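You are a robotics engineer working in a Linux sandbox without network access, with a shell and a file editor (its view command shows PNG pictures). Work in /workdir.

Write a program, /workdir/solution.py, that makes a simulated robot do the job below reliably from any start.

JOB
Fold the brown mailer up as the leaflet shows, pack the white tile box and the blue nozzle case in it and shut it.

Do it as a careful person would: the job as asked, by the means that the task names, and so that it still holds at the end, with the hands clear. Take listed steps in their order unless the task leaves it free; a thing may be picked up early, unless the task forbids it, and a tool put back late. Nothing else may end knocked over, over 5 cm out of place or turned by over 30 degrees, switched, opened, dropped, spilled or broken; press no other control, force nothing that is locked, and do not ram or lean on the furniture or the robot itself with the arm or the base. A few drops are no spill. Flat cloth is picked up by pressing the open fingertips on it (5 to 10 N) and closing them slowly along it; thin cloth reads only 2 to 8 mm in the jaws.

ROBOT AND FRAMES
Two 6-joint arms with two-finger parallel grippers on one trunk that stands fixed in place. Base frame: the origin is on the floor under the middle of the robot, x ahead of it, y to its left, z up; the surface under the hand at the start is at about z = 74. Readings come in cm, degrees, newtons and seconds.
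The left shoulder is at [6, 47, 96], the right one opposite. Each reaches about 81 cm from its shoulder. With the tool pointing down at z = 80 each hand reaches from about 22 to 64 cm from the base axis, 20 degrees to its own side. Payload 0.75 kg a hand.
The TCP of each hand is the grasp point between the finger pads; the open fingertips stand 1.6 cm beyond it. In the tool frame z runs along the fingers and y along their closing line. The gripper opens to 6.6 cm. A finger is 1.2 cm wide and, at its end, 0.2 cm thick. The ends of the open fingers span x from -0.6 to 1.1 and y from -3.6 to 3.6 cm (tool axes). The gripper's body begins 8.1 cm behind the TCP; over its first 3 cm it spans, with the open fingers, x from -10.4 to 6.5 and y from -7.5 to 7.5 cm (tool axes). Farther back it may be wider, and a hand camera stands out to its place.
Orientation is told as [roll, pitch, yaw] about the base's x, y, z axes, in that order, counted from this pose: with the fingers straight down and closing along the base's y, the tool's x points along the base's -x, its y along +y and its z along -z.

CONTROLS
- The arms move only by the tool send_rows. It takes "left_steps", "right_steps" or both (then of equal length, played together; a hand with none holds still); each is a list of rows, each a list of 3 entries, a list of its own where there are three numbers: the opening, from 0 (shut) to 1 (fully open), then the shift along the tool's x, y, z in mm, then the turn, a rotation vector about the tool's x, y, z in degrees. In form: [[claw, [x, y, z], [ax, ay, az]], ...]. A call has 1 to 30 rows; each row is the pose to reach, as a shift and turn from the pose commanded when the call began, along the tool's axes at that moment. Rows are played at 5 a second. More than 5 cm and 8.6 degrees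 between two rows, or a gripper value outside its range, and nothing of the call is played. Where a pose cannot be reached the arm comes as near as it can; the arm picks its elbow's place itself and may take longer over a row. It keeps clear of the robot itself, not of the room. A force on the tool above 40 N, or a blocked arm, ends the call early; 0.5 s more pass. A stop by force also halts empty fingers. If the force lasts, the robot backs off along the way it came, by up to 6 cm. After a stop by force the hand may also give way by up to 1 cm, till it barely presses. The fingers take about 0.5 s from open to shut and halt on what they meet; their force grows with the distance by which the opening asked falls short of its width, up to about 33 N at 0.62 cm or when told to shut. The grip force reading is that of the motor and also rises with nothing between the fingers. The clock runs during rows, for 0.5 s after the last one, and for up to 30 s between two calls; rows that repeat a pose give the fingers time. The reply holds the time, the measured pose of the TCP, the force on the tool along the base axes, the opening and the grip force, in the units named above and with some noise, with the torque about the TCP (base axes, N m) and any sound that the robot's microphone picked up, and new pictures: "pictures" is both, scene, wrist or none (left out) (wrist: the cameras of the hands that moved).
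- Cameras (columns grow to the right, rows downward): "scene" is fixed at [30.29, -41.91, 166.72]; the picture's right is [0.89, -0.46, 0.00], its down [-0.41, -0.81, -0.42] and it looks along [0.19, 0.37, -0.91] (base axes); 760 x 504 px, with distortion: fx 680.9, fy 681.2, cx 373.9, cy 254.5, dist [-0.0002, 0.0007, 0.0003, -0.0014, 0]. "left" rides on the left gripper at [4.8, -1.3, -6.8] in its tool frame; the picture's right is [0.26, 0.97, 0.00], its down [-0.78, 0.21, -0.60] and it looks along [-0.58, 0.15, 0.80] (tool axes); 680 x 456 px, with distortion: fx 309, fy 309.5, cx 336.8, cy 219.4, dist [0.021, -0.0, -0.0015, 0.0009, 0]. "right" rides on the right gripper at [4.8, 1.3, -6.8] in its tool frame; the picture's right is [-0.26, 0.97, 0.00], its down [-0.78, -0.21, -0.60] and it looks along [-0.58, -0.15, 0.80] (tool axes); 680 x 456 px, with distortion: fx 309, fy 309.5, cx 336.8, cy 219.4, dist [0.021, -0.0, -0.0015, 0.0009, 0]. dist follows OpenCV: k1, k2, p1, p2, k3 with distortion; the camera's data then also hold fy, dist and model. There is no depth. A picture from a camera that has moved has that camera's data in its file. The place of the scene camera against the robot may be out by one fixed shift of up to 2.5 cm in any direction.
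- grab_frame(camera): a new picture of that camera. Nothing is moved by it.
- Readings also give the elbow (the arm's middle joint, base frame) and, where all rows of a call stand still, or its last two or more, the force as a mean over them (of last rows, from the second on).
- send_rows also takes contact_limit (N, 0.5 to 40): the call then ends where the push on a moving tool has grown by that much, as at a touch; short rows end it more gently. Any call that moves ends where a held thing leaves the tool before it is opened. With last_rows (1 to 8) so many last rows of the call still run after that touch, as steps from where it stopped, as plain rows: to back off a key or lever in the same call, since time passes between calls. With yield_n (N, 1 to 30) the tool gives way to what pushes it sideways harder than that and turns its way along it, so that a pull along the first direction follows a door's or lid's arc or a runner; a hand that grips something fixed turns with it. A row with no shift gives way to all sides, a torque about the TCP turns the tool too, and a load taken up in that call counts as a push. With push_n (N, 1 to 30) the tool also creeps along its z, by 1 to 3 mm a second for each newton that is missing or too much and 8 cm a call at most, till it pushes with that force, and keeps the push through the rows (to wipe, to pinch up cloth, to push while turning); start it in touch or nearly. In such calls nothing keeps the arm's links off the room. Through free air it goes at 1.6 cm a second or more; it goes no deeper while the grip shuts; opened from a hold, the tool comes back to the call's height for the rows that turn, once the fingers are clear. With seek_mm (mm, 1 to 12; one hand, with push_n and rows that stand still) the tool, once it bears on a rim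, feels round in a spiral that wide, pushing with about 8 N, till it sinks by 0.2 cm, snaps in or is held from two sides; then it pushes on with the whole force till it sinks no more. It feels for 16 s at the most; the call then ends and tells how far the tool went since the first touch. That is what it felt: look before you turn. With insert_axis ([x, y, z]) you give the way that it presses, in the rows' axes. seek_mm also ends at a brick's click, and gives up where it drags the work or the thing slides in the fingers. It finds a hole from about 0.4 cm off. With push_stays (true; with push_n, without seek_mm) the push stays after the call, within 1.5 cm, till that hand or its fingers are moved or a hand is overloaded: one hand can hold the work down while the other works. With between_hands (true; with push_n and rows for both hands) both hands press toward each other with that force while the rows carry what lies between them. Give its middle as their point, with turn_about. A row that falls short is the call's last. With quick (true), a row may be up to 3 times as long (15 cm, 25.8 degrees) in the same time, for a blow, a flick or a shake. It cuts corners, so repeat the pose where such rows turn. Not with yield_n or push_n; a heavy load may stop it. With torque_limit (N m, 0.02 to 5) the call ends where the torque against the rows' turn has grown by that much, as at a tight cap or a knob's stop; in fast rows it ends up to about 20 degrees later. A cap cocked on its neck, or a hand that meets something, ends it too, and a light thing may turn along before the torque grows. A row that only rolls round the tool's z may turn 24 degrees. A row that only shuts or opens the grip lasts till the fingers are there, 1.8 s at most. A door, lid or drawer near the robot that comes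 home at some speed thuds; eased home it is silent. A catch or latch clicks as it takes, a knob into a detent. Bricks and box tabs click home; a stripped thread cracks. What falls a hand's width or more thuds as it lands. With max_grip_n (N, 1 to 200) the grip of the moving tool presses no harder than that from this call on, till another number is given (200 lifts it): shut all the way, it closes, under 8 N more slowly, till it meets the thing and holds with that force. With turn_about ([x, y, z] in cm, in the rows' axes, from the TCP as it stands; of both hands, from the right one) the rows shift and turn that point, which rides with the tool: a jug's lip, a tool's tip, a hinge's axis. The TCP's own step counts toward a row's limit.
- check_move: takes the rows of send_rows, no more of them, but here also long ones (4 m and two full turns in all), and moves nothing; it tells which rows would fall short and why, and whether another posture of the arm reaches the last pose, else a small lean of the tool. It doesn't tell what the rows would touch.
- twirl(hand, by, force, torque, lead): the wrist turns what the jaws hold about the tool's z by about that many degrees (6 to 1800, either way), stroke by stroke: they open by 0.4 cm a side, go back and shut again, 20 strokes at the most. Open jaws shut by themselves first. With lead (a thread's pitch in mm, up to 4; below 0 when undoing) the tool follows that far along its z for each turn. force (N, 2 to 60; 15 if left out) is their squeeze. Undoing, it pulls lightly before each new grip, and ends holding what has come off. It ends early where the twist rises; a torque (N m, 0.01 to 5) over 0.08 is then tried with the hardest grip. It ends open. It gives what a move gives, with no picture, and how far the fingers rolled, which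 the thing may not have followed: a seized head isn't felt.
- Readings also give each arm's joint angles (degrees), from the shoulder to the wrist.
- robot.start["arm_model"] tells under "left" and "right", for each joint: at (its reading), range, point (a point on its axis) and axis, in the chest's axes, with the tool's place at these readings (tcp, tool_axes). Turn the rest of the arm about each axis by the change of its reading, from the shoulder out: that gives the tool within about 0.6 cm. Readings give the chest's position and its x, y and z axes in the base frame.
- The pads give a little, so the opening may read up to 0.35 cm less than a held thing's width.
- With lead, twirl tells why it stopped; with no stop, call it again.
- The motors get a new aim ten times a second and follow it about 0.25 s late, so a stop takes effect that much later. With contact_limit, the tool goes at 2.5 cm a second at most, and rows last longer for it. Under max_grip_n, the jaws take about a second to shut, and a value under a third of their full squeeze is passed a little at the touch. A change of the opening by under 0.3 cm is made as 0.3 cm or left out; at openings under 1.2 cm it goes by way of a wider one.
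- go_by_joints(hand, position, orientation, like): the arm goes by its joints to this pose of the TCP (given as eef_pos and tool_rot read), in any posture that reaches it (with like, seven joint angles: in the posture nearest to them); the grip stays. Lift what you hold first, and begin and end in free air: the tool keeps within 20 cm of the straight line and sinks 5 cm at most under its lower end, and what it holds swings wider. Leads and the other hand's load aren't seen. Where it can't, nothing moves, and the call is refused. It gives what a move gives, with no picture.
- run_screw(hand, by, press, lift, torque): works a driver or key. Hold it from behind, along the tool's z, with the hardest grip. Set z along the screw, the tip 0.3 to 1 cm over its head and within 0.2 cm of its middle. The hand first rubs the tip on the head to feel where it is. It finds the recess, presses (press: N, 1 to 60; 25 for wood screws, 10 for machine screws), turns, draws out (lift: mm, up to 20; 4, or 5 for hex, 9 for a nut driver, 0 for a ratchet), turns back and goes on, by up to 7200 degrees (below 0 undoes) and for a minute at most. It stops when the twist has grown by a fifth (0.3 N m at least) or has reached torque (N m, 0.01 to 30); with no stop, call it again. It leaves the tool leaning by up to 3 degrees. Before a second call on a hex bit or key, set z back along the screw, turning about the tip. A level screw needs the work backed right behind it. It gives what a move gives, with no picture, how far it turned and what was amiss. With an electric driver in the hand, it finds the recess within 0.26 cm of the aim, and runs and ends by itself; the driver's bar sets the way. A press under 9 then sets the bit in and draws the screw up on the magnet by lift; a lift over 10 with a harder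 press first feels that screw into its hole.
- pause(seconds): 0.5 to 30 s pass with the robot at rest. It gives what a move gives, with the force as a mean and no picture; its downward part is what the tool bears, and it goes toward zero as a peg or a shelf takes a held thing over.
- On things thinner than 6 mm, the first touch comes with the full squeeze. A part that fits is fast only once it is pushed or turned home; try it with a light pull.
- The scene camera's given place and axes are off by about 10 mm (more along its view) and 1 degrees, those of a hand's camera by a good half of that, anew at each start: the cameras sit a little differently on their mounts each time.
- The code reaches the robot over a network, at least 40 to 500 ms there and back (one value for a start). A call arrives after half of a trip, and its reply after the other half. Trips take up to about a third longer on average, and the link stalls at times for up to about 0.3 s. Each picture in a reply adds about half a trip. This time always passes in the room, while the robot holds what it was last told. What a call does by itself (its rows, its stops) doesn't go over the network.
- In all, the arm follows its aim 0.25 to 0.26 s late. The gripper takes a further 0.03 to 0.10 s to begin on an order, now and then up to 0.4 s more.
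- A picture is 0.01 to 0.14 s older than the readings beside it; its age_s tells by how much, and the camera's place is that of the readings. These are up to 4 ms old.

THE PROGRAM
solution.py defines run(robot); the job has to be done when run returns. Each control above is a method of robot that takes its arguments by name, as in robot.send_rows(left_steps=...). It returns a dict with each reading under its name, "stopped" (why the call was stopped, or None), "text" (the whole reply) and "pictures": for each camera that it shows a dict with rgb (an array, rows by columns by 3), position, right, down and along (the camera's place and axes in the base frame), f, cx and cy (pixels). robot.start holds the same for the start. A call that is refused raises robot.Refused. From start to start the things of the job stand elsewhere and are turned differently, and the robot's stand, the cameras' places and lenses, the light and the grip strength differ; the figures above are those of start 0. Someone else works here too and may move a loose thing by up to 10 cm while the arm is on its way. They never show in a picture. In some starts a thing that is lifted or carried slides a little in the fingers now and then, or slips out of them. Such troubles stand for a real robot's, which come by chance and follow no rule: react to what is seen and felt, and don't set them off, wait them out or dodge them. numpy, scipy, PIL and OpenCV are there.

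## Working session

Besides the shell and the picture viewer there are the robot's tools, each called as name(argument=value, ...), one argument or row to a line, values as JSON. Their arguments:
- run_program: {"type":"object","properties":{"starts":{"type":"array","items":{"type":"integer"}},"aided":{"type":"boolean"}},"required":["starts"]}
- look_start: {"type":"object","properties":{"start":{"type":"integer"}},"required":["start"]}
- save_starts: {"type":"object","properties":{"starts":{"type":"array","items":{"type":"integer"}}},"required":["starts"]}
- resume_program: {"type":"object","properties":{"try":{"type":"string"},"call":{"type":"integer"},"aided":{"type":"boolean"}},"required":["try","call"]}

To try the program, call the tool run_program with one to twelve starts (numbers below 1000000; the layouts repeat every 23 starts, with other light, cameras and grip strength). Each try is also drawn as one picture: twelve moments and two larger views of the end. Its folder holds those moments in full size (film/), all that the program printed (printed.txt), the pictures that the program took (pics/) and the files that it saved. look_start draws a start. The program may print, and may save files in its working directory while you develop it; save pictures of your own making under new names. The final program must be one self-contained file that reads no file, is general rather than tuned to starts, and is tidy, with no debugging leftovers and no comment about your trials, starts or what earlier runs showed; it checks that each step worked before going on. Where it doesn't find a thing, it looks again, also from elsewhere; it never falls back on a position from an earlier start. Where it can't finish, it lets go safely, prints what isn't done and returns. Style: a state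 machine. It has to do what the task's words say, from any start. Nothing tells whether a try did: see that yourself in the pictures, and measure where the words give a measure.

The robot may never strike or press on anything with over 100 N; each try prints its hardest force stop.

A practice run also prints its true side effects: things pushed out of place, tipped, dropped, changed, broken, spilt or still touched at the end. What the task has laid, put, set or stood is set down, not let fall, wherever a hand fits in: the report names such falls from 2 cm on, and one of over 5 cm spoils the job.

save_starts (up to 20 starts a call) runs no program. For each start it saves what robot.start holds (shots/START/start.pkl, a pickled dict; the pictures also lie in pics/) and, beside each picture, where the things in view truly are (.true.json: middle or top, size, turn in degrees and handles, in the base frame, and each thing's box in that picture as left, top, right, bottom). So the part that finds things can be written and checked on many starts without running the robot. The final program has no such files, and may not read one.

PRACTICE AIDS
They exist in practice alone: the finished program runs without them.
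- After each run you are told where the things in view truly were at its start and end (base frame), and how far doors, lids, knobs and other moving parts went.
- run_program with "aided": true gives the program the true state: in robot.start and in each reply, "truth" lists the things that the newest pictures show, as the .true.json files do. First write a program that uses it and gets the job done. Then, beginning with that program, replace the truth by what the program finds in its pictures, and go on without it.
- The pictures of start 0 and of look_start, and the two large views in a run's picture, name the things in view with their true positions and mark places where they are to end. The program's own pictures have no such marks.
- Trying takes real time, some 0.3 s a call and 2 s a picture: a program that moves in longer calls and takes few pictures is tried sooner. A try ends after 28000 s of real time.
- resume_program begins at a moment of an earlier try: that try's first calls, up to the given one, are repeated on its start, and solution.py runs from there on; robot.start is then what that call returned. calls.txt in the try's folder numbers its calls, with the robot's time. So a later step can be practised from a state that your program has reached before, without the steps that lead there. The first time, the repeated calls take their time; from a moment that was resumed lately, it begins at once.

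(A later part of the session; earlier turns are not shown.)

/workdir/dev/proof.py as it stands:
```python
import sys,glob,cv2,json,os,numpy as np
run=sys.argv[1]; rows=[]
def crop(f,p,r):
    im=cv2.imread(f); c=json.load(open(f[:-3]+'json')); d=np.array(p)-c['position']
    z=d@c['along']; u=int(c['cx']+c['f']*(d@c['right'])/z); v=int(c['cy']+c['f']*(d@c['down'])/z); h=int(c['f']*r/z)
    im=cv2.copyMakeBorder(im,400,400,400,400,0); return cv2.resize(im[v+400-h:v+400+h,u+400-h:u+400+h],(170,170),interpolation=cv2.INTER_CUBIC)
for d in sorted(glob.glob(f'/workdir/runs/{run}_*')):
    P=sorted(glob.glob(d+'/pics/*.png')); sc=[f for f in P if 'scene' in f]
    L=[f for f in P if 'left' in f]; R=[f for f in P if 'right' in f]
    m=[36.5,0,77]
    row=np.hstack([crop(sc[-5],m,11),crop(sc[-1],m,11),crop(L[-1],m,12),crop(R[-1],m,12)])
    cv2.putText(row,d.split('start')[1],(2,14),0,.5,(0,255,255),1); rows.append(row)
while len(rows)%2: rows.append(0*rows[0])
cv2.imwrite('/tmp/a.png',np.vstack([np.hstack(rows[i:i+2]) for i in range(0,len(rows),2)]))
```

run_program(
  starts=[210,211,212,213,214,215,216,217,218,219,220,221],
)

```text
start 210: the program ran to its end; ended at 993 s after 501 calls; force stops 0; side effects: none; picture: runs/088_start210/film.png
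truly, at the start (base frame, cm): brown mailer middle [27.4, -4.7, 74.1], turned -101.0 degrees; white tile box middle [35.4, 32.3, 74.8], turned -102.0 degrees; brown mailer inside top [27.8, -4.8, 74.3], turned -101.0 degrees; blue nozzle case middle [32.9, -29.4, 74.9], turned -93.0 degrees; brown mailer left wall top middle [30.2, 9.8, 74.1], turned to -0.0 degrees (shut 90.0, open 0.0); brown mailer right back ear middle [32.8, -16.0, 74.1], turned to 0.0 degrees (shut 90.0, open 0.0); brown mailer right lid wing middle [40.5, -16.9, 74.1], turned to 0.0 degrees (shut 90.0, open 0.0); brown mailer left inner wall middle [30.8, 13.0, 74.1], turned to -0.0 degrees (shut 90.0, open 0.0); brown mailer left outer wall middle [29.6, 6.5, 74.1], turned to -0.0 degrees (shut 90.0, open 0.0); brown mailer left back ear middle [36.7, 3.7, 74.1], turned to 0.0 degrees (shut 90.0, open 0.0); brown mailer right wall top middle [24.5, -19.2, 74.1], turned to -0.0 degrees (shut 90.0, open 0.0); brown mailer right inner wall middle [23.9, -22.5, 74.1], turned to -0.0 degrees (shut 90.0, open 0.0); brown mailer right outer wall middle [25.2, -15.9, 74.1], turned to -0.0 degrees (shut 90.0, open 0.0); brown mailer left front ear middle [21.9, 6.6, 74.1], turned to -0.0 degrees (shut 90.0, open 0.0); brown mailer left lid wing middle [44.1, 1.6, 74.1], turned to 0.0 degrees (shut 90.0, open 0.0); brown mailer lid middle [42.3, -7.6, 74.1], turned to -0.0 degrees (shut 90.0, open 0.0)
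truly, at the end (base frame, cm): brown mailer middle [36.4, 0.0, 74.1], turned -93.0 degrees; brown mailer right wall top middle [35.9, -8.0, 80.2], turned to 90.9 degrees (shut 90.0, open 0.0); brown mailer left wall top middle [36.8, 8.1, 80.3], turned to 78.6 degrees (shut 90.0, open 0.0); brown mailer right outer wall middle [35.9, -8.3, 77.2], turned to 89.5 degrees (shut 90.0, open 0.0); brown mailer right inner wall middle [35.9, -7.6, 77.3], turned to 88.4 degrees (shut 90.0, open 0.0); brown mailer left outer wall middle [36.8, 8.4, 77.2], turned to 89.7 degrees (shut 90.0, open 0.0); brown mailer right lid wing middle [36.1, -7.1, 77.8], turned to 92.0 degrees (shut 90.0, open 0.0); brown mailer left inner wall middle [36.8, 7.7, 77.4], turned to 100.6 degrees (shut 90.0, open 0.0); brown mailer left lid wing middle [36.9, 7.1, 77.8], turned to 92.5 degrees (shut 90.0, open 0.0); brown mailer lid middle [36.4, 0.0, 80.0], turned to 91.5 degrees (shut 90.0, open 0.0); brown mailer front wall middle [31.7, 0.3, 77.2], turned to 89.2 degrees (shut 90.0, open 0.0); brown mailer tuck flap middle [32.0, 0.3, 77.1], turned to 88.1 degrees (shut 90.0, open 0.0); brown mailer back wall middle [40.9, -0.2, 77.2], turned to 91.2 degrees (shut 90.0, open 0.0)
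truly, parts that move: brown mailer left wall top turns from 90 (shut) to 0 (open) degrees: -0 at the start, -0.1 to 99.5 on the way, 78.6 at the end; brown mailer right back ear turns from 90 (shut) to 0 (open) degrees: 0 at the start, -21.2 to 172 on the way, 89.4 at the end; brown mailer right lid wing turns from 90 (shut) to 0 (open) degrees: 0 at the start, -0.6 to 172 on the way, 92 at the end; brown mailer left inner wall turns from 90 (shut) to 0 (open) degrees: -0 at the start, -0 to 117 on the way, 100.6 at the end; brown mailer left outer wall turns from 90 (shut) to 0 (open) degrees: -0 at the start, -0 to 90.5 on the way, 89.7 at the end; brown mailer left back ear turns from 90 (shut) to 0 (open) degrees: 0 at the start, -21.2 to 125.1 on the way, 89.4 at the end; brown mailer right wall top turns from 90 (shut) to 0 (open) degrees: -0 at the start, -0 to 98.8 on the way, 90.9 at the end; brown mailer right inner wall turns from 90 (shut) to 0 (open) degrees: -0 at the start, -0 to 115 on the way, 88.4 at the end
The mailer is folded, packed and shut.

start 211: the program ran to its end; ended at 847 s after 466 calls; force stops 0; side effects: none; picture: runs/088_start211/film.png
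truly, at the start (base frame, cm): brown mailer middle [38.1, -17.0, 74.1], turned -98.0 degrees; white tile box middle [50.1, 10.6, 74.8], turned -98.0 degrees; brown mailer inside top [38.5, -17.1, 74.3], turned -98.0 degrees; blue nozzle case middle [51.2, -37.5, 74.9], turned -77.0 degrees; brown mailer left inner wall middle [40.8, 0.9, 74.1], turned to -0.0 degrees (shut 90.0, open 0.0); brown mailer left wall top middle [40.3, -2.4, 74.1], turned to -0.0 degrees (shut 90.0, open 0.0); brown mailer left front ear middle [32.2, -6.0, 74.1], turned to -0.0 degrees (shut 90.0, open 0.0); brown mailer left outer wall middle [39.8, -5.7, 74.1], turned to -0.0 degrees (shut 90.0, open 0.0); brown mailer left back ear middle [47.1, -8.2, 74.1], turned to 0.0 degrees (shut 90.0, open 0.0); brown mailer front wall middle [30.6, -15.9, 74.1], turned to 0.0 degrees (shut 90.0, open 0.0); brown mailer right inner wall middle [35.5, -34.9, 74.1], turned to -0.0 degrees (shut 90.0, open 0.0); brown mailer right wall top middle [36.0, -31.6, 74.1], turned to -0.0 degrees (shut 90.0, open 0.0); brown mailer back wall middle [45.8, -18.1, 74.1], turned to -0.0 degrees (shut 90.0, open 0.0); brown mailer right outer wall middle [36.5, -28.3, 74.1], turned to -0.0 degrees (shut 90.0, open 0.0); brown mailer left lid wing middle [54.5, -9.9, 74.1], turned to 0.0 degrees (shut 90.0, open 0.0); brown mailer right front ear middle [29.2, -25.8, 74.1], turned to -0.0 degrees (shut 90.0, open 0.0)
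truly, at the end (base frame, cm): brown mailer right wall top middle [36.9, -8.3, 80.3], turned to 88.3 degrees (shut 90.0, open 0.0); brown mailer left wall top middle [37.6, 7.7, 80.3], turned to 86.1 degrees (shut 90.0, open 0.0); brown mailer right outer wall middle [36.9, -8.6, 77.2], turned to 89.5 degrees (shut 90.0, open 0.0); brown mailer right lid wing middle [37.1, -7.5, 77.8], turned to 90.0 degrees (shut 90.0, open 0.0); brown mailer right inner wall middle [36.9, -7.9, 77.3], turned to 91.0 degrees (shut 90.0, open 0.0); brown mailer left outer wall middle [37.6, 8.1, 77.2], turned to 89.6 degrees (shut 90.0, open 0.0); brown mailer left inner wall middle [37.6, 7.4, 77.3], turned to 93.2 degrees (shut 90.0, open 0.0); brown mailer left lid wing middle [37.8, 6.8, 77.8], turned to 91.8 degrees (shut 90.0, open 0.0); brown mailer lid middle [37.3, -0.3, 80.0], turned to 91.5 degrees (shut 90.0, open 0.0); brown mailer front wall middle [32.6, -0.1, 77.2], turned to 89.2 degrees (shut 90.0, open 0.0); brown mailer tuck flap middle [32.9, -0.1, 77.1], turned to 88.1 degrees (shut 90.0, open 0.0); brown mailer back wall middle [41.8, -0.5, 77.2], turned to 91.3 degrees (shut 90.0, open 0.0)
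truly, parts that move: brown mailer left inner wall turns from 90 (shut) to 0 (open) degrees: -0 at the start, -0 to 116.7 on the way, 93.2 at the end; brown mailer left wall top turns from 90 (shut) to 0 (open) degrees: -0 at the start, -0 to 99.5 on the way, 86.1 at the end; brown mailer left front ear turns from 90 (shut) to 0 (open) degrees: -0 at the start, -0 to 172 on the way, 89.4 at the end; brown mailer left outer wall turns from 90 (shut) to 0 (open) degrees: -0 at the start, -0 to 90.5 on the way, 89.6 at the end; brown mailer left back ear turns from 90 (shut) to 0 (open) degrees: 0 at the start, -26.6 to 124.8 on the way, 89.4 at the end; brown mailer front wall turns from 90 (shut) to 0 (open) degrees: 0 at the start, 0 to 129.7 on the way, 89.2 at the end; brown mailer right inner wall turns from 90 (shut) to 0 (open) degrees: -0 at the start, -0 to 118.1 on the way, 91 at the end; brown mailer right wall top turns from 90 (shut) to 0 (open) degrees: -0 at the start, -0 to 99.1 on the way, 88.3 at the end
The mailer is folded, packed and shut.

start 212: the program ran to its end; ended at 962 s after 474 calls; force stops 0; side effects: none; picture: runs/088_start212/film.png
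truly, at the start (base frame, cm): brown mailer middle [30.4, 24.0, 74.1], turned -93.0 degrees; white tile box middle [49.8, 41.1, 74.8], turned -112.0 degrees; brown mailer inside top [30.7, 23.9, 74.3], turned -93.0 degrees; blue nozzle case middle [42.5, -11.7, 74.9], turned -131.0 degrees; brown mailer right inner wall middle [29.3, 5.9, 74.1], turned to -0.0 degrees (shut 90.0, open 0.0); brown mailer right wall top middle [29.5, 9.2, 74.1], turned to -0.0 degrees (shut 90.0, open 0.0); brown mailer right outer wall middle [29.7, 12.6, 74.1], turned to -0.0 degrees (shut 90.0, open 0.0); brown mailer right front ear middle [22.2, 14.4, 74.1], turned to -0.0 degrees (shut 90.0, open 0.0); brown mailer right back ear middle [37.3, 13.5, 74.1], turned to 0.0 degrees (shut 90.0, open 0.0); brown mailer left front ear middle [23.4, 34.4, 74.1], turned to -0.0 degrees (shut 90.0, open 0.0); brown mailer left wall top middle [31.2, 38.7, 74.1], turned to -0.0 degrees (shut 90.0, open 0.0); brown mailer left inner wall middle [31.4, 42.0, 74.1], turned to -0.0 degrees (shut 90.0, open 0.0); brown mailer left outer wall middle [31.0, 35.4, 74.1], turned to -0.0 degrees (shut 90.0, open 0.0); brown mailer right lid wing middle [45.0, 13.7, 74.1], turned to 0.0 degrees (shut 90.0, open 0.0); brown mailer left back ear middle [38.5, 33.5, 74.1], turned to 0.0 degrees (shut 90.0, open 0.0); brown mailer front wall middle [22.7, 24.4, 74.1], turned to 0.0 degrees (shut 90.0, open 0.0)
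truly, at the end (base frame, cm): brown mailer middle [36.4, -0.2, 74.1], turned -96.0 degrees; brown mailer right wall top middle [35.6, -8.1, 80.2], turned to 93.6 degrees (shut 90.0, open 0.0); brown mailer left wall top middle [37.2, 7.8, 80.2], turned to 94.1 degrees (shut 90.0, open 0.0); brown mailer right outer wall middle [35.6, -8.5, 77.2], turned to 89.6 degrees (shut 90.0, open 0.0); brown mailer right lid wing middle [35.9, -7.3, 77.8], turned to 90.5 degrees (shut 90.0, open 0.0); brown mailer right inner wall middle [35.6, -7.8, 77.2], turned to 85.8 degrees (shut 90.0, open 0.0); brown mailer left outer wall middle [37.3, 8.1, 77.2], turned to 89.6 degrees (shut 90.0, open 0.0); brown mailer left inner wall middle [37.2, 7.4, 77.2], turned to 85.2 degrees (shut 90.0, open 0.0); brown mailer left lid wing middle [37.3, 6.9, 77.8], turned to 91.8 degrees (shut 90.0, open 0.0); brown mailer lid middle [36.4, -0.2, 80.0], turned to 91.5 degrees (shut 90.0, open 0.0); brown mailer front wall middle [31.8, 0.3, 77.2], turned to 89.2 degrees (shut 90.0, open 0.0); brown mailer tuck flap middle [32.0, 0.3, 77.1], turned to 88.1 degrees (shut 90.0, open 0.0); brown mailer back wall middle [41.0, -0.6, 77.2], turned to 91.3 degrees (shut 90.0, open 0.0)
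truly, parts that move: brown mailer right inner wall turns from 90 (shut) to 0 (open) degrees: -0 at the start, -0 to 117.3 on the way, 85.8 at the end; brown mailer right wall top turns from 90 (shut) to 0 (open) degrees: -0 at the start, -0 to 99 on the way, 93.6 at the end; brown mailer right outer wall turns from 90 (shut) to 0 (open) degrees: -0 at the start, -0 to 90.5 on the way, 89.6 at the end; brown mailer right front ear turns from 90 (shut) to 0 (open) degrees: -0 at the start, -0 to 172 on the way, 89.4 at the end; brown mailer right back ear turns from 90 (shut) to 0 (open) degrees: 0 at the start, -21.8 to 172 on the way, 89.4 at the end; brown mailer left front ear turns from 90 (shut) to 0 (open) degrees: -0 at the start, -0 to 172 on the way, 89.4 at the end; brown mailer left wall top turns from 90 (shut) to 0 (open) degrees: -0 at the start, -0 to 99.3 on the way, 94.1 at the end; brown mailer left inner wall turns from 90 (shut) to 0 (open) degrees: -0 at the start, -0 to 112 on the way, 85.2 at the end
The mailer is folded, packed and shut.

start 213: the program ran to its end; ended at 894 s after 493 calls; force stops 0; side effects: none; picture: runs/088_start213/film.png
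truly, at the start (base frame, cm): brown mailer middle [34.1, -6.0, 74.1], turned -106.0 degrees; white tile box middle [38.6, 28.7, 74.8], turned -97.0 degrees; brown mailer inside top [34.5, -6.1, 74.3], turned -106.0 degrees; blue nozzle case middle [29.2, -31.3, 74.9], turned -117.0 degrees; brown mailer right back ear middle [38.6, -17.7, 74.1], turned to 0.0 degrees (shut 90.0, open 0.0); brown mailer right outer wall middle [31.0, -17.0, 74.1], turned to -0.0 degrees (shut 90.0, open 0.0); brown mailer right wall top middle [30.0, -20.2, 74.1], turned to -0.0 degrees (shut 90.0, open 0.0); brown mailer right lid wing middle [46.1, -19.2, 74.1], turned to 0.0 degrees (shut 90.0, open 0.0); brown mailer left wall top middle [38.1, 8.2, 74.1], turned to -0.0 degrees (shut 90.0, open 0.0); brown mailer left outer wall middle [37.2, 5.0, 74.1], turned to -0.0 degrees (shut 90.0, open 0.0); brown mailer left front ear middle [29.5, 5.7, 74.1], turned to -0.0 degrees (shut 90.0, open 0.0); brown mailer left inner wall middle [39.0, 11.4, 74.1], turned to -0.0 degrees (shut 90.0, open 0.0); brown mailer right inner wall middle [29.2, -23.4, 74.1], turned to -0.0 degrees (shut 90.0, open 0.0); brown mailer back wall middle [41.5, -8.1, 74.1], turned to -0.0 degrees (shut 90.0, open 0.0); brown mailer lid middle [48.7, -10.1, 74.1], turned to -0.0 degrees (shut 90.0, open 0.0); brown mailer right front ear middle [24.1, -13.6, 74.1], turned to -0.0 degrees (shut 90.0, open 0.0)
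truly, at the end (base frame, cm): brown mailer middle [36.2, -0.7, 74.1], turned -95.0 degrees; brown mailer right wall top middle [35.5, -8.7, 80.3], turned to 89.2 degrees (shut 90.0, open 0.0); brown mailer left wall top middle [36.8, 7.3, 80.2], turned to 92.2 degrees (shut 90.0, open 0.0); brown mailer right outer wall middle [35.5, -9.1, 77.2], turned to 89.5 degrees (shut 90.0, open 0.0); brown mailer right lid wing middle [35.8, -7.9, 77.8], turned to 89.8 degrees (shut 90.0, open 0.0); brown mailer right inner wall middle [35.6, -8.4, 77.3], turned to 90.1 degrees (shut 90.0, open 0.0); brown mailer left outer wall middle [36.9, 7.6, 77.2], turned to 89.6 degrees (shut 90.0, open 0.0); brown mailer left inner wall middle [36.8, 6.9, 77.3], turned to 87.1 degrees (shut 90.0, open 0.0); brown mailer left lid wing middle [37.0, 6.4, 77.8], turned to 91.3 degrees (shut 90.0, open 0.0); brown mailer lid middle [36.2, -0.7, 80.0], turned to 91.5 degrees (shut 90.0, open 0.0); brown mailer front wall middle [31.5, -0.4, 77.2], turned to 89.2 degrees (shut 90.0, open 0.0); brown mailer tuck flap middle [31.8, -0.4, 77.1], turned to 88.1 degrees (shut 90.0, open 0.0); brown mailer back wall middle [40.8, -1.1, 77.2], turned to 91.2 degrees (shut 90.0, open 0.0)
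truly, parts that move: brown mailer right back ear turns from 90 (shut) to 0 (open) degrees: 0 at the start, -20.6 to 172 on the way, 89.4 at the end; brown mailer right outer wall turns from 90 (shut) to 0 (open) degrees: -0 at the start, -0 to 90.5 on the way, 89.5 at the end; brown mailer right wall top turns from 90 (shut) to 0 (open) degrees: -0 at the start, -0 to 98.9 on the way, 89.2 at the end; brown mailer right lid wing turns from 90 (shut) to 0 (open) degrees: 0 at the start, -0.8 to 172 on the way, 89.8 at the end; brown mailer left wall top turns from 90 (shut) to 0 (open) degrees: -0 at the start, -0 to 99.6 on the way, 92.2 at the end; brown mailer left outer wall turns from 90 (shut) to 0 (open) degrees: -0 at the start, -0 to 90.5 on the way, 89.6 at the end; brown mailer left front ear turns from 90 (shut) to 0 (open) degrees: -0 at the start, -0 to 172 on the way, 89.4 at the end; brown mailer left inner wall turns from 90 (shut) to 0 (open) degrees: -0 at the start, -0 to 117.6 on the way, 87.1 at the end
The mailer is folded, packed and shut.

start 214: the program ran to its end; ended at 946 s after 498 calls; force stops 0; side effects: none; picture: runs/088_start214/film.png
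truly, at the start (base frame, cm): brown mailer middle [28.7, -6.9, 74.1], turned -96.0 degrees; white tile box middle [40.7, 14.3, 74.8], turned -46.0 degrees; brown mailer inside top [29.1, -7.0, 74.3], turned -96.0 degrees; blue nozzle case middle [46.4, -35.4, 74.9], turned -84.0 degrees; brown mailer right back ear middle [35.1, -17.7, 74.1], turned to 0.0 degrees (shut 90.0, open 0.0); brown mailer right wall top middle [27.1, -21.6, 74.1], turned to -0.0 degrees (shut 90.0, open 0.0); brown mailer right inner wall middle [26.7, -24.9, 74.1], turned to -0.0 degrees (shut 90.0, open 0.0); brown mailer right outer wall middle [27.4, -18.2, 74.1], turned to -0.0 degrees (shut 90.0, open 0.0); brown mailer right lid wing middle [42.8, -17.9, 74.1], turned to 0.0 degrees (shut 90.0, open 0.0); brown mailer left outer wall middle [30.0, 4.4, 74.1], turned to -0.0 degrees (shut 90.0, open 0.0); brown mailer left wall top middle [30.3, 7.8, 74.1], turned to -0.0 degrees (shut 90.0, open 0.0); brown mailer left front ear middle [22.3, 3.9, 74.1], turned to -0.0 degrees (shut 90.0, open 0.0); brown mailer left inner wall middle [30.7, 11.1, 74.1], turned to -0.0 degrees (shut 90.0, open 0.0); brown mailer left back ear middle [37.3, 2.2, 74.1], turned to 0.0 degrees (shut 90.0, open 0.0); brown mailer back wall middle [36.4, -7.8, 74.1], turned to -0.0 degrees (shut 90.0, open 0.0); brown mailer right front ear middle [20.1, -16.0, 74.1], turned to -0.0 degrees (shut 90.0, open 0.0)
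truly, at the end (base frame, cm): brown mailer middle [35.3, 0.4, 74.1], turned -90.0 degrees; brown mailer left wall top middle [35.4, 8.4, 80.3], turned to 83.7 degrees (shut 90.0, open 0.0); brown mailer right wall top middle [35.3, -7.6, 80.3], turned to 86.6 degrees (shut 90.0, open 0.0); brown mailer right outer wall middle [35.3, -8.0, 77.2], turned to 89.6 degrees (shut 90.0, open 0.0); brown mailer left outer wall middle [35.4, 8.7, 77.2], turned to 89.6 degrees (shut 90.0, open 0.0); brown mailer left inner wall middle [35.4, 8.0, 77.4], turned to 95.6 degrees (shut 90.0, open 0.0); brown mailer right inner wall middle [35.3, -7.3, 77.3], turned to 92.7 degrees (shut 90.0, open 0.0); brown mailer right lid wing middle [35.5, -6.8, 77.8], turned to 90.9 degrees (shut 90.0, open 0.0); brown mailer left lid wing middle [35.6, 7.5, 77.8], turned to 91.3 degrees (shut 90.0, open 0.0); brown mailer lid middle [35.4, 0.4, 80.0], turned to 91.5 degrees (shut 90.0, open 0.0); brown mailer front wall middle [30.7, 0.4, 77.2], turned to 89.2 degrees (shut 90.0, open 0.0); brown mailer tuck flap middle [31.0, 0.4, 77.1], turned to 88.1 degrees (shut 90.0, open 0.0); brown mailer back wall middle [39.9, 0.4, 77.2], turned to 91.3 degrees (shut 90.0, open 0.0)
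truly, parts that move: brown mailer right back ear turns from 90 (shut) to 0 (open) degrees: 0 at the start, -19.7 to 172 on the way, 89.4 at the end; brown mailer right wall top turns from 90 (shut) to 0 (open) degrees: -0 at the start, -0 to 98.9 on the way, 86.6 at the end; brown mailer right inner wall turns from 90 (shut) to 0 (open) degrees: -0 at the start, -0 to 114.9 on the way, 92.7 at the end; brown mailer right outer wall turns from 90 (shut) to 0 (open) degrees: -0 at the start, -0 to 90.5 on the way, 89.6 at the end; brown mailer right lid wing turns from 90 (shut) to 0 (open) degrees: 0 at the start, -0.6 to 172 on the way, 90.9 at the end; brown mailer left outer wall turns from 90 (shut) to 0 (open) degrees: -0 at the start, -0 to 90.5 on the way, 89.6 at the end; brown mailer left wall top turns from 90 (shut) to 0 (open) degrees: -0 at the start, -0 to 99.3 on the way, 83.7 at the end; brown mailer left front ear turns from 90 (shut) to 0 (open) degrees: -0 at the start, -0 to 172 on the way, 89.4 at the end
The mailer is folded, packed and shut.

start 215: the program ran to its end; ended at 920 s after 500 calls; force stops 0; side effects: none; picture: runs/088_start215/film.png
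truly, at the start (base frame, cm): brown mailer middle [28.1, -3.3, 74.1], turned -73.0 degrees; white tile box middle [47.5, 22.8, 74.8], turned -72.0 degrees; brown mailer inside top [28.5, -3.2, 74.3], turned -73.0 degrees; blue nozzle case middle [39.6, -25.8, 74.9], turned -125.0 degrees; brown mailer left back ear middle [32.4, 8.4, 74.1], turned to 0.0 degrees (shut 90.0, open 0.0); brown mailer left lid wing middle [39.9, 10.1, 74.1], turned to 0.0 degrees (shut 90.0, open 0.0); brown mailer left outer wall middle [24.8, 7.6, 74.1], turned to -0.0 degrees (shut 90.0, open 0.0); brown mailer back wall middle [35.5, -1.1, 74.1], turned to -0.0 degrees (shut 90.0, open 0.0); brown mailer left wall top middle [23.8, 10.8, 74.1], turned to -0.0 degrees (shut 90.0, open 0.0); brown mailer lid middle [42.7, 1.1, 74.1], turned to -0.0 degrees (shut 90.0, open 0.0); brown mailer right outer wall middle [31.4, -14.3, 74.1], turned to -0.0 degrees (shut 90.0, open 0.0); brown mailer right wall top middle [32.4, -17.5, 74.1], turned to -0.0 degrees (shut 90.0, open 0.0); brown mailer left inner wall middle [22.8, 14.0, 74.1], turned to -0.0 degrees (shut 90.0, open 0.0); brown mailer right inner wall middle [33.3, -20.6, 74.1], turned to -0.0 degrees (shut 90.0, open 0.0); brown mailer right back ear middle [38.2, -10.7, 74.1], turned to 0.0 degrees (shut 90.0, open 0.0); brown mailer right front ear middle [23.8, -15.1, 74.1], turned to -0.0 degrees (shut 90.0, open 0.0)
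truly, at the end (base frame, cm): brown mailer middle [36.2, 0.4, 74.1], turned -96.0 degrees; brown mailer left wall top middle [37.0, 8.3, 80.3], turned to 80.2 degrees (shut 90.0, open 0.0); brown mailer right wall top middle [35.4, -7.6, 80.2], turned to 93.1 degrees (shut 90.0, open 0.0); brown mailer left outer wall middle [37.1, 8.7, 77.2], turned to 89.6 degrees (shut 90.0, open 0.0); brown mailer left inner wall middle [37.0, 8.0, 77.4], turned to 99.0 degrees (shut 90.0, open 0.0); brown mailer right outer wall middle [35.4, -7.9, 77.2], turned to 89.6 degrees (shut 90.0, open 0.0); brown mailer left lid wing middle [37.2, 7.5, 77.8], turned to 91.5 degrees (shut 90.0, open 0.0); brown mailer right lid wing middle [35.7, -6.8, 77.8], turned to 90.5 degrees (shut 90.0, open 0.0); brown mailer right inner wall middle [35.5, -7.2, 77.2], turned to 86.2 degrees (shut 90.0, open 0.0); brown mailer lid middle [36.3, 0.4, 80.0], turned to 91.5 degrees (shut 90.0, open 0.0); brown mailer front wall middle [31.6, 0.8, 77.2], turned to 89.2 degrees (shut 90.0, open 0.0); brown mailer tuck flap middle [31.9, 0.8, 77.1], turned to 88.1 degrees (shut 90.0, open 0.0); brown mailer back wall middle [40.8, -0.1, 77.2], turned to 91.3 degrees (shut 90.0, open 0.0)
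truly, parts that move: brown mailer left back ear turns from 90 (shut) to 0 (open) degrees: 0 at the start, -20 to 121.2 on the way, 89.4 at the end; brown mailer left lid wing turns from 90 (shut) to 0 (open) degrees: 0 at the start, -0.7 to 172 on the way, 91.5 at the end; brown mailer left outer wall turns from 90 (shut) to 0 (open) degrees: -0 at the start, -0 to 90.5 on the way, 89.6 at the end; brown mailer back wall turns from 90 (shut) to 0 (open) degrees: -0 at the start, -0.2 to 144.4 on the way, 91.3 at the end; brown mailer left wall top turns from 90 (shut) to 0 (open) degrees: -0 at the start, -0 to 99.2 on the way, 80.2 at the end; brown mailer lid turns from 90 (shut) to 0 (open) degrees: -0 at the start, -91.9 to 91.5 on the way, 91.5 at the end; brown mailer right outer wall turns from 90 (shut) to 0 (open) degrees: -0 at the start, -0 to 90.5 on the way, 89.6 at the end; brown mailer right wall top turns from 90 (shut) to 0 (open) degrees: -0 at the start, -0.1 to 99.5 on the way, 93.1 at the end
The mailer is folded, packed and shut.

start 216: the program ran to its end; ended at 840 s after 473 calls; force stops 0; side effects: none; picture: runs/088_start216/film.png
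truly, at the start (base frame, cm): brown mailer middle [41.0, -14.8, 74.1], turned -106.0 degrees; white tile box middle [44.5, 15.1, 74.8], turned -78.0 degrees; brown mailer inside top [41.4, -14.9, 74.3], turned -106.0 degrees; blue nozzle case middle [48.6, -41.2, 74.9], turned -119.0 degrees; brown mailer right inner wall middle [36.2, -32.2, 74.1], turned to -0.0 degrees (shut 90.0, open 0.0); brown mailer right back ear middle [45.6, -26.5, 74.1], turned to 0.0 degrees (shut 90.0, open 0.0); brown mailer right wall top middle [37.1, -29.1, 74.1], turned to -0.0 degrees (shut 90.0, open 0.0); brown mailer right lid wing middle [53.1, -28.0, 74.1], turned to 0.0 degrees (shut 90.0, open 0.0); brown mailer right outer wall middle [38.0, -25.8, 74.1], turned to -0.0 degrees (shut 90.0, open 0.0); brown mailer left front ear middle [36.5, -3.2, 74.1], turned to -0.0 degrees (shut 90.0, open 0.0); brown mailer left wall top middle [45.0, -0.6, 74.1], turned to -0.0 degrees (shut 90.0, open 0.0); brown mailer left inner wall middle [45.9, 2.6, 74.1], turned to -0.0 degrees (shut 90.0, open 0.0); brown mailer left outer wall middle [44.1, -3.8, 74.1], turned to -0.0 degrees (shut 90.0, open 0.0); brown mailer right front ear middle [31.1, -22.4, 74.1], turned to -0.0 degrees (shut 90.0, open 0.0); brown mailer back wall middle [48.5, -16.9, 74.1], turned to -0.0 degrees (shut 90.0, open 0.0); brown mailer front wall middle [33.7, -12.8, 74.1], turned to 0.0 degrees (shut 90.0, open 0.0)
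truly, at the end (base frame, cm): brown mailer middle [37.3, -0.1, 74.1], turned -92.0 degrees; brown mailer right wall top middle [37.0, -8.1, 80.2], turned to 94.5 degrees (shut 90.0, open 0.0); brown mailer left wall top middle [37.5, 8.0, 80.3], turned to 89.7 degrees (shut 90.0, open 0.0); brown mailer right outer wall middle [37.0, -8.4, 77.2], turned to 89.6 degrees (shut 90.0, open 0.0); brown mailer left outer wall middle [37.6, 8.3, 77.2], turned to 89.5 degrees (shut 90.0, open 0.0); brown mailer right inner wall middle [37.0, -7.7, 77.2], turned to 84.9 degrees (shut 90.0, open 0.0); brown mailer right lid wing middle [37.3, -7.2, 77.8], turned to 92.1 degrees (shut 90.0, open 0.0); brown mailer left inner wall middle [37.5, 7.6, 77.3], turned to 89.6 degrees (shut 90.0, open 0.0); brown mailer left lid wing middle [37.7, 7.1, 77.8], turned to 91.1 degrees (shut 90.0, open 0.0); brown mailer lid middle [37.3, -0.1, 80.0], turned to 91.5 degrees (shut 90.0, open 0.0); brown mailer front wall middle [32.6, 0.1, 77.2], turned to 89.2 degrees (shut 90.0, open 0.0); brown mailer tuck flap middle [32.9, 0.1, 77.1], turned to 88.1 degrees (shut 90.0, open 0.0); brown mailer back wall middle [41.9, -0.2, 77.2], turned to 91.3 degrees (shut 90.0, open 0.0)
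truly, parts that move: brown mailer right inner wall turns from 90 (shut) to 0 (open) degrees: -0 at the start, -0 to 115.2 on the way, 84.9 at the end; brown mailer right back ear turns from 90 (shut) to 0 (open) degrees: 0 at the start, -29.1 to 172 on the way, 89.4 at the end; brown mailer right wall top turns from 90 (shut) to 0 (open) degrees: -0 at the start, -0 to 98.7 on the way, 94.5 at the end; brown mailer right lid wing turns from 90 (shut) to 0 (open) degrees: 0 at the start, -0.2 to 172 on the way, 92.1 at the end; brown mailer right outer wall turns from 90 (shut) to 0 (open) degrees: -0 at the start, -0 to 90.4 on the way, 89.6 at the end; brown mailer left front ear turns from 90 (shut) to 0 (open) degrees: -0 at the start, -0 to 172 on the way, 89.4 at the end; brown mailer left wall top turns from 90 (shut) to 0 (open) degrees: -0 at the start, -0 to 100.2 on the way, 89.7 at the end; brown mailer left inner wall turns from 90 (shut) to 0 (open) degrees: -0 at the start, -0 to 111.9 on the way, 89.6 at the end
The mailer is folded, packed and shut.

start 217: the program ran to its end; ended at 738 s after 472 calls; force stops 0; side effects: none; picture: runs/088_start217/film.png
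truly, at the start (base frame, cm): brown mailer middle [31.0, -5.9, 74.1], turned -107.0 degrees; white tile box middle [26.8, 22.7, 74.8], turned -43.0 degrees; brown mailer inside top [31.4, -6.0, 74.3], turned -107.0 degrees; blue nozzle case middle [32.5, -38.1, 74.9], turned -129.0 degrees; brown mailer left outer wall middle [34.3, 5.0, 74.1], turned to -0.0 degrees (shut 90.0, open 0.0); brown mailer left wall top middle [35.2, 8.3, 74.1], turned to -0.0 degrees (shut 90.0, open 0.0); brown mailer left back ear middle [41.1, 1.5, 74.1], turned to 0.0 degrees (shut 90.0, open 0.0); brown mailer left inner wall middle [36.2, 11.4, 74.1], turned to -0.0 degrees (shut 90.0, open 0.0); brown mailer left front ear middle [26.6, 5.8, 74.1], turned to -0.0 degrees (shut 90.0, open 0.0); brown mailer right lid wing middle [42.9, -19.3, 74.1], turned to 0.0 degrees (shut 90.0, open 0.0); brown mailer back wall middle [38.4, -8.1, 74.1], turned to -0.0 degrees (shut 90.0, open 0.0); brown mailer front wall middle [23.7, -3.7, 74.1], turned to 0.0 degrees (shut 90.0, open 0.0); brown mailer right back ear middle [35.4, -17.7, 74.1], turned to 0.0 degrees (shut 90.0, open 0.0); brown mailer left lid wing middle [48.3, -1.2, 74.1], turned to 0.0 degrees (shut 90.0, open 0.0); brown mailer lid middle [45.6, -10.3, 74.1], turned to -0.0 degrees (shut 90.0, open 0.0); brown mailer right inner wall middle [25.9, -23.2, 74.1], turned to -0.0 degrees (shut 90.0, open 0.0)
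truly, at the end (base frame, cm): brown mailer middle [35.9, -0.5, 74.1], turned -90.0 degrees; brown mailer right wall top middle [35.9, -8.5, 80.2], turned to 90.9 degrees (shut 90.0, open 0.0); brown mailer left wall top middle [35.9, 7.5, 80.3], turned to 80.3 degrees (shut 90.0, open 0.0); brown mailer right outer wall middle [35.9, -8.9, 77.2], turned to 89.5 degrees (shut 90.0, open 0.0); brown mailer right lid wing middle [36.1, -7.8, 77.8], turned to 89.0 degrees (shut 90.0, open 0.0); brown mailer right inner wall middle [35.9, -8.2, 77.3], turned to 88.5 degrees (shut 90.0, open 0.0); brown mailer left outer wall middle [35.9, 7.8, 77.2], turned to 89.6 degrees (shut 90.0, open 0.0); brown mailer left inner wall middle [35.9, 7.1, 77.4], turned to 98.9 degrees (shut 90.0, open 0.0); brown mailer left lid wing middle [36.0, 6.7, 77.8], turned to 90.3 degrees (shut 90.0, open 0.0); brown mailer lid middle [35.9, -0.5, 80.0], turned to 91.5 degrees (shut 90.0, open 0.0); brown mailer front wall middle [31.2, -0.5, 77.2], turned to 89.2 degrees (shut 90.0, open 0.0); brown mailer tuck flap middle [31.5, -0.5, 77.1], turned to 88.1 degrees (shut 90.0, open 0.0); brown mailer back wall middle [40.5, -0.5, 77.2], turned to 91.2 degrees (shut 90.0, open 0.0)
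truly, parts that move: brown mailer left outer wall turns from 90 (shut) to 0 (open) degrees: -0 at the start, -0 to 90.5 on the way, 89.6 at the end; brown mailer left wall top turns from 90 (shut) to 0 (open) degrees: -0 at the start, -0 to 98.7 on the way, 80.3 at the end; brown mailer left back ear turns from 90 (shut) to 0 (open) degrees: 0 at the start, -17.9 to 123.5 on the way, 89.4 at the end; brown mailer left inner wall turns from 90 (shut) to 0 (open) degrees: -0 at the start, -0 to 115.2 on the way, 98.9 at the end; brown mailer left front ear turns from 90 (shut) to 0 (open) degrees: -0 at the start, -0 to 172 on the way, 89.4 at the end; brown mailer right lid wing turns from 90 (shut) to 0 (open) degrees: 0 at the start, -0.4 to 172 on the way, 89 at the end; brown mailer back wall turns from 90 (shut) to 0 (open) degrees: -0 at the start, -0.3 to 143.7 on the way, 91.2 at the end; brown mailer front wall turns from 90 (shut) to 0 (open) degrees: 0 at the start, 0 to 128.9 on the way, 89.2 at the end
The mailer is folded, packed and shut.

start 218: the program ran to its end; ended at 723 s after 491 calls; force stops 0; side effects: none; picture: runs/088_start218/film.png
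truly, at the start (base frame, cm): brown mailer middle [32.0, 5.1, 74.1], turned -94.0 degrees; white tile box middle [40.5, 28.8, 74.8], turned -66.0 degrees; brown mailer inside top [32.4, 5.0, 74.3], turned -94.0 degrees; blue nozzle case middle [42.2, -24.0, 74.9], turned -121.0 degrees; brown mailer left wall top middle [33.0, 19.8, 74.1], turned to -0.0 degrees (shut 90.0, open 0.0); brown mailer left outer wall middle [32.8, 16.4, 74.1], turned to -0.0 degrees (shut 90.0, open 0.0); brown mailer left back ear middle [40.2, 14.6, 74.1], turned to 0.0 degrees (shut 90.0, open 0.0); brown mailer left inner wall middle [33.2, 23.1, 74.1], turned to -0.0 degrees (shut 90.0, open 0.0); brown mailer right wall top middle [31.0, -9.7, 74.1], turned to -0.0 degrees (shut 90.0, open 0.0); brown mailer right inner wall middle [30.8, -13.0, 74.1], turned to -0.0 degrees (shut 90.0, open 0.0); brown mailer right outer wall middle [31.2, -6.3, 74.1], turned to -0.0 degrees (shut 90.0, open 0.0); brown mailer right back ear middle [38.9, -5.4, 74.1], turned to 0.0 degrees (shut 90.0, open 0.0); brown mailer left lid wing middle [47.8, 13.4, 74.1], turned to 0.0 degrees (shut 90.0, open 0.0); brown mailer left front ear middle [25.1, 15.6, 74.1], turned to -0.0 degrees (shut 90.0, open 0.0); brown mailer right front ear middle [23.8, -4.4, 74.1], turned to -0.0 degrees (shut 90.0, open 0.0); brown mailer back wall middle [39.7, 4.6, 74.1], turned to -0.0 degrees (shut 90.0, open 0.0)
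truly, at the end (base frame, cm): brown mailer middle [36.6, 0.4, 74.1], turned -93.0 degrees; brown mailer left wall top middle [37.0, 8.4, 80.2], turned to 92.1 degrees (shut 90.0, open 0.0); brown mailer right wall top middle [36.2, -7.6, 80.2], turned to 91.5 degrees (shut 90.0, open 0.0); brown mailer left outer wall middle [37.0, 8.7, 77.2], turned to 89.6 degrees (shut 90.0, open 0.0); brown mailer right outer wall middle [36.1, -8.0, 77.2], turned to 89.5 degrees (shut 90.0, open 0.0); brown mailer left inner wall middle [36.9, 8.0, 77.3], turned to 87.2 degrees (shut 90.0, open 0.0); brown mailer left lid wing middle [37.1, 7.4, 77.8], turned to 92.8 degrees (shut 90.0, open 0.0); brown mailer right lid wing middle [36.4, -6.9, 77.8], turned to 89.3 degrees (shut 90.0, open 0.0); brown mailer right inner wall middle [36.2, -7.3, 77.3], turned to 87.8 degrees (shut 90.0, open 0.0); brown mailer lid middle [36.6, 0.4, 80.0], turned to 91.5 degrees (shut 90.0, open 0.0); brown mailer front wall middle [31.9, 0.6, 77.2], turned to 89.2 degrees (shut 90.0, open 0.0); brown mailer tuck flap middle [32.2, 0.6, 77.1], turned to 88.1 degrees (shut 90.0, open 0.0); brown mailer back wall middle [41.1, 0.1, 77.2], turned to 91.3 degrees (shut 90.0, open 0.0)
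truly, parts that move: brown mailer left wall top turns from 90 (shut) to 0 (open) degrees: -0 at the start, -0 to 98.6 on the way, 92.1 at the end; brown mailer left outer wall turns from 90 (shut) to 0 (open) degrees: -0 at the start, -0 to 90.5 on the way, 89.6 at the end; brown mailer left back ear turns from 90 (shut) to 0 (open) degrees: 0 at the start, -21.1 to 125.8 on the way, 89.4 at the end; brown mailer left inner wall turns from 90 (shut) to 0 (open) degrees: -0 at the start, -0 to 111.7 on the way, 87.2 at the end; brown mailer right wall top turns from 90 (shut) to 0 (open) degrees: -0 at the start, -0 to 99.3 on the way, 91.5 at the end; brown mailer right inner wall turns from 90 (shut) to 0 (open) degrees: -0 at the start, -0 to 112.4 on the way, 87.8 at the end; brown mailer right outer wall turns from 90 (shut) to 0 (open) degrees: -0 at the start, -0 to 90.4 on the way, 89.5 at the end; brown mailer right back ear turns from 90 (shut) to 0 (open) degrees: 0 at the start, -21.1 to 172 on the way, 89.4 at the end
The mailer is folded, packed and shut.

start 219: the program ran to its end; ended at 772 s after 468 calls; force stops 0; side effects: none; picture: runs/088_start219/film.png
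truly, at the start (base frame, cm): brown mailer middle [36.8, -14.6, 74.1], turned -72.0 degrees; white tile box middle [47.7, 12.8, 74.8], turned -108.0 degrees; brown mailer inside top [37.2, -14.5, 74.3], turned -72.0 degrees; blue nozzle case middle [32.8, -51.2, 74.9], turned -64.0 degrees; brown mailer left wall top middle [32.2, -0.5, 74.1], turned to -0.0 degrees (shut 90.0, open 0.0); brown mailer left outer wall middle [33.2, -3.8, 74.1], turned to -0.0 degrees (shut 90.0, open 0.0); brown mailer left inner wall middle [31.2, 2.6, 74.1], turned to -0.0 degrees (shut 90.0, open 0.0); brown mailer left back ear middle [40.8, -2.8, 74.1], turned to 0.0 degrees (shut 90.0, open 0.0); brown mailer right inner wall middle [42.4, -31.8, 74.1], turned to -0.0 degrees (shut 90.0, open 0.0); brown mailer right wall top middle [41.4, -28.7, 74.1], turned to -0.0 degrees (shut 90.0, open 0.0); brown mailer left front ear middle [26.5, -7.4, 74.1], turned to -0.0 degrees (shut 90.0, open 0.0); brown mailer right front ear middle [32.7, -26.5, 74.1], turned to -0.0 degrees (shut 90.0, open 0.0); brown mailer right outer wall middle [40.3, -25.4, 74.1], turned to -0.0 degrees (shut 90.0, open 0.0); brown mailer left lid wing middle [48.3, -0.9, 74.1], turned to 0.0 degrees (shut 90.0, open 0.0); brown mailer back wall middle [44.1, -12.2, 74.1], turned to -0.0 degrees (shut 90.0, open 0.0); brown mailer front wall middle [29.5, -17.0, 74.1], turned to 0.0 degrees (shut 90.0, open 0.0)
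truly, at the end (base frame, cm): brown mailer middle [36.7, 0.6, 74.1], turned -95.0 degrees; brown mailer left wall top middle [37.3, 8.6, 80.3], turned to 81.4 degrees (shut 90.0, open 0.0); brown mailer right wall top middle [36.0, -7.4, 80.3], turned to 83.4 degrees (shut 90.0, open 0.0); brown mailer left outer wall middle [37.3, 8.9, 77.2], turned to 89.6 degrees (shut 90.0, open 0.0); brown mailer left inner wall middle [37.3, 8.2, 77.4], turned to 97.8 degrees (shut 90.0, open 0.0); brown mailer left lid wing middle [37.4, 7.7, 77.8], turned to 93.1 degrees (shut 90.0, open 0.0); brown mailer right outer wall middle [36.0, -7.7, 77.2], turned to 89.6 degrees (shut 90.0, open 0.0); brown mailer right inner wall middle [36.1, -7.0, 77.4], turned to 95.8 degrees (shut 90.0, open 0.0); brown mailer right lid wing middle [36.3, -6.6, 77.8], turned to 90.3 degrees (shut 90.0, open 0.0); brown mailer lid middle [36.7, 0.6, 80.0], turned to 91.5 degrees (shut 90.0, open 0.0); brown mailer front wall middle [32.0, 1.0, 77.2], turned to 89.2 degrees (shut 90.0, open 0.0); brown mailer tuck flap middle [32.3, 1.0, 77.1], turned to 88.1 degrees (shut 90.0, open 0.0); leaflet middle [66.6, -31.7, 87.3], turned -108.0 degrees; brown mailer back wall middle [41.2, 0.3, 77.2], turned to 91.3 degrees (shut 90.0, open 0.0)
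truly, parts that move: brown mailer left wall top turns from 90 (shut) to 0 (open) degrees: -0 at the start, -0 to 99 on the way, 81.4 at the end; brown mailer left outer wall turns from 90 (shut) to 0 (open) degrees: -0 at the start, -0 to 90.5 on the way, 89.6 at the end; brown mailer left inner wall turns from 90 (shut) to 0 (open) degrees: -0 at the start, -0 to 114.1 on the way, 97.8 at the end; brown mailer left back ear turns from 90 (shut) to 0 (open) degrees: 0 at the start, -20.2 to 125.2 on the way, 89.4 at the end; brown mailer right inner wall turns from 90 (shut) to 0 (open) degrees: -0 at the start, -0 to 113.8 on the way, 95.8 at the end; brown mailer right wall top turns from 90 (shut) to 0 (open) degrees: -0 at the start, -0.1 to 99 on the way, 83.4 at the end; brown mailer left front ear turns from 90 (shut) to 0 (open) degrees: -0 at the start, -0 to 172 on the way, 89.4 at the end; brown mailer right front ear turns from 90 (shut) to 0 (open) degrees: -0 at the start, -0 to 172 on the way, 89.4 at the end
The mailer is folded, packed and shut.

start 220: the program ran to its end; ended at 772 s after 518 calls; force stops 0; side effects: none; picture: runs/088_start220/film.png
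truly, at the start (base frame, cm): brown mailer middle [35.6, -4.4, 74.1], turned -115.0 degrees; white tile box middle [42.1, 24.3, 74.8], turned -64.0 degrees; brown mailer inside top [36.0, -4.5, 74.3], turned -115.0 degrees; blue nozzle case middle [51.2, -26.1, 74.9], turned -97.0 degrees; brown mailer right back ear middle [38.2, -16.6, 74.1], turned to 0.0 degrees (shut 90.0, open 0.0); brown mailer right wall top middle [29.3, -17.7, 74.1], turned to -0.0 degrees (shut 90.0, open 0.0); brown mailer right outer wall middle [30.8, -14.7, 74.1], turned to -0.0 degrees (shut 90.0, open 0.0); brown mailer right inner wall middle [27.9, -20.7, 74.1], turned to -0.0 degrees (shut 90.0, open 0.0); brown mailer right lid wing middle [45.3, -19.4, 74.1], turned to 0.0 degrees (shut 90.0, open 0.0); brown mailer left front ear middle [33.1, 7.9, 74.1], turned to -0.0 degrees (shut 90.0, open 0.0); brown mailer back wall middle [42.6, -7.7, 74.1], turned to -0.0 degrees (shut 90.0, open 0.0); brown mailer right front ear middle [24.5, -10.2, 74.1], turned to -0.0 degrees (shut 90.0, open 0.0); brown mailer lid middle [49.4, -10.9, 74.1], turned to -0.0 degrees (shut 90.0, open 0.0); brown mailer left wall top middle [42.0, 9.0, 74.1], turned to -0.0 degrees (shut 90.0, open 0.0); brown mailer left inner wall middle [43.4, 12.0, 74.1], turned to -0.0 degrees (shut 90.0, open 0.0); brown mailer left outer wall middle [40.5, 5.9, 74.1], turned to -0.0 degrees (shut 90.0, open 0.0)
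truly, at the end (base frame, cm): brown mailer middle [37.1, 0.8, 74.1], turned -94.0 degrees; brown mailer left wall top middle [37.7, 8.8, 80.2], turned to 90.7 degrees (shut 90.0, open 0.0); brown mailer right wall top middle [36.6, -7.2, 80.3], turned to 82.9 degrees (shut 90.0, open 0.0); brown mailer left outer wall middle [37.7, 9.2, 77.2], turned to 89.5 degrees (shut 90.0, open 0.0); brown mailer left lid wing middle [37.8, 8.0, 77.8], turned to 90.1 degrees (shut 90.0, open 0.0); brown mailer left inner wall middle [37.7, 8.4, 77.3], turned to 88.6 degrees (shut 90.0, open 0.0); brown mailer right outer wall middle [36.5, -7.5, 77.2], turned to 89.6 degrees (shut 90.0, open 0.0); brown mailer right inner wall middle [36.6, -6.8, 77.4], turned to 96.4 degrees (shut 90.0, open 0.0); brown mailer right lid wing middle [36.8, -6.4, 77.8], turned to 89.9 degrees (shut 90.0, open 0.0); brown mailer lid middle [37.1, 0.8, 80.0], turned to 91.5 degrees (shut 90.0, open 0.0); brown mailer front wall middle [32.4, 1.2, 77.2], turned to 89.2 degrees (shut 90.0, open 0.0); brown mailer tuck flap middle [32.7, 1.1, 77.1], turned to 88.1 degrees (shut 90.0, open 0.0); brown mailer back wall middle [41.7, 0.5, 77.2], turned to 91.3 degrees (shut 90.0, open 0.0)
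truly, parts that move: brown mailer right back ear turns from 90 (shut) to 0 (open) degrees: 0 at the start, -19.3 to 172 on the way, 89.4 at the end; brown mailer right wall top turns from 90 (shut) to 0 (open) degrees: -0 at the start, -0.1 to 99.5 on the way, 82.9 at the end; brown mailer right outer wall turns from 90 (shut) to 0 (open) degrees: -0 at the start, -0 to 90.4 on the way, 89.6 at the end; brown mailer right inner wall turns from 90 (shut) to 0 (open) degrees: -0 at the start, -0 to 116.6 on the way, 96.4 at the end; brown mailer right lid wing turns from 90 (shut) to 0 (open) degrees: 0 at the start, 0 to 172 on the way, 89.9 at the end; brown mailer left front ear turns from 90 (shut) to 0 (open) degrees: -0 at the start, -0 to 172 on the way, 89.4 at the end; brown mailer back wall turns from 90 (shut) to 0 (open) degrees: -0 at the start, -0.4 to 144.2 on the way, 91.3 at the end; brown mailer right front ear turns from 90 (shut) to 0 (open) degrees: -0 at the start, -0 to 172 on the way, 89.4 at the end
The mailer is folded, packed and shut.

start 221: the program ran to its end; ended at 756 s after 512 calls; force stops 0; side effects: none; picture: runs/088_start221/film.png
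truly, at the start (base frame, cm): brown mailer middle [29.6, 4.8, 74.1], turned -65.0 degrees; white tile box middle [32.7, 32.1, 74.8], turned -81.0 degrees; brown mailer inside top [30.0, 4.9, 74.3], turned -65.0 degrees; blue nozzle case middle [43.1, -23.8, 74.9], turned -113.0 degrees; brown mailer right front ear middle [27.0, -7.5, 74.1], turned to -0.0 degrees (shut 90.0, open 0.0); brown mailer right outer wall middle [34.4, -5.6, 74.1], turned to -0.0 degrees (shut 90.0, open 0.0); brown mailer right wall top middle [35.9, -8.6, 74.1], turned to -0.0 degrees (shut 90.0, open 0.0); brown mailer front wall middle [22.7, 1.5, 74.1], turned to 0.0 degrees (shut 90.0, open 0.0); brown mailer right inner wall middle [37.3, -11.6, 74.1], turned to -0.0 degrees (shut 90.0, open 0.0); brown mailer left lid wing middle [39.4, 19.7, 74.1], turned to 0.0 degrees (shut 90.0, open 0.0); brown mailer left back ear middle [32.2, 17.0, 74.1], turned to 0.0 degrees (shut 90.0, open 0.0); brown mailer right back ear middle [40.7, -1.1, 74.1], turned to 0.0 degrees (shut 90.0, open 0.0); brown mailer lid middle [43.4, 11.2, 74.1], turned to -0.0 degrees (shut 90.0, open 0.0); brown mailer back wall middle [36.6, 8.0, 74.1], turned to -0.0 degrees (shut 90.0, open 0.0); brown mailer tuck flap middle [49.9, 14.2, 74.1], turned to -0.0 degrees (shut 90.0, open 0.0); brown mailer left outer wall middle [24.8, 15.1, 74.1], turned to -0.0 degrees (shut 90.0, open 0.0)
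truly, at the end (base frame, cm): brown mailer middle [36.2, 0.3, 74.1], turned -92.0 degrees; brown mailer left wall top middle [36.5, 8.3, 80.2], turned to 91.5 degrees (shut 90.0, open 0.0); brown mailer right wall top middle [35.9, -7.8, 80.3], turned to 87.0 degrees (shut 90.0, open 0.0); brown mailer left outer wall middle [36.5, 8.6, 77.2], turned to 89.5 degrees (shut 90.0, open 0.0); brown mailer left lid wing middle [36.7, 7.4, 77.8], turned to 89.9 degrees (shut 90.0, open 0.0); brown mailer left inner wall middle [36.5, 7.9, 77.3], turned to 87.8 degrees (shut 90.0, open 0.0); brown mailer right outer wall middle [35.9, -8.1, 77.2], turned to 89.5 degrees (shut 90.0, open 0.0); brown mailer right lid wing middle [36.1, -7.0, 77.8], turned to 89.0 degrees (shut 90.0, open 0.0); brown mailer right inner wall middle [35.9, -7.4, 77.3], turned to 92.3 degrees (shut 90.0, open 0.0); brown mailer lid middle [36.2, 0.3, 80.0], turned to 91.5 degrees (shut 90.0, open 0.0); brown mailer front wall middle [31.5, 0.4, 77.2], turned to 89.1 degrees (shut 90.0, open 0.0); brown mailer tuck flap middle [31.8, 0.4, 77.1], turned to 88.1 degrees (shut 90.0, open 0.0); brown mailer back wall middle [40.8, 0.1, 77.2], turned to 91.3 degrees (shut 90.0, open 0.0)
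truly, parts that move: brown mailer right front ear turns from 90 (shut) to 0 (open) degrees: -0 at the start, -0 to 172 on the way, 89.4 at the end; brown mailer right outer wall turns from 90 (shut) to 0 (open) degrees: -0 at the start, -0 to 90.4 on the way, 89.5 at the end; brown mailer right wall top turns from 90 (shut) to 0 (open) degrees: -0 at the start, -0.1 to 99.7 on the way, 87 at the end; brown mailer front wall turns from 90 (shut) to 0 (open) degrees: 0 at the start, 0 to 130.3 on the way, 89.1 at the end; brown mailer right inner wall turns from 90 (shut) to 0 (open) degrees: -0 at the start, -0 to 117.1 on the way, 92.3 at the end; brown mailer left lid wing turns from 90 (shut) to 0 (open) degrees: 0 at the start, -0.2 to 172 on the way, 89.9 at the end; brown mailer left back ear turns from 90 (shut) to 0 (open) degrees: 0 at the start, -26.4 to 124.7 on the way, 89.4 at the end; brown mailer right back ear turns from 90 (shut) to 0 (open) degrees: 0 at the start, -26.4 to 172 on the way, 89.4 at the end
The mailer is folded, packed and shut.
```

```bash
cd /workdir; python3 dev/proof.py 088; cat runs/088_*/printed.txt | sort | uniq -c; cmp solution.py dev/versions/final_088.py && echo same
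```

```text
     12 The mailer is folded, packed and shut.
same
```

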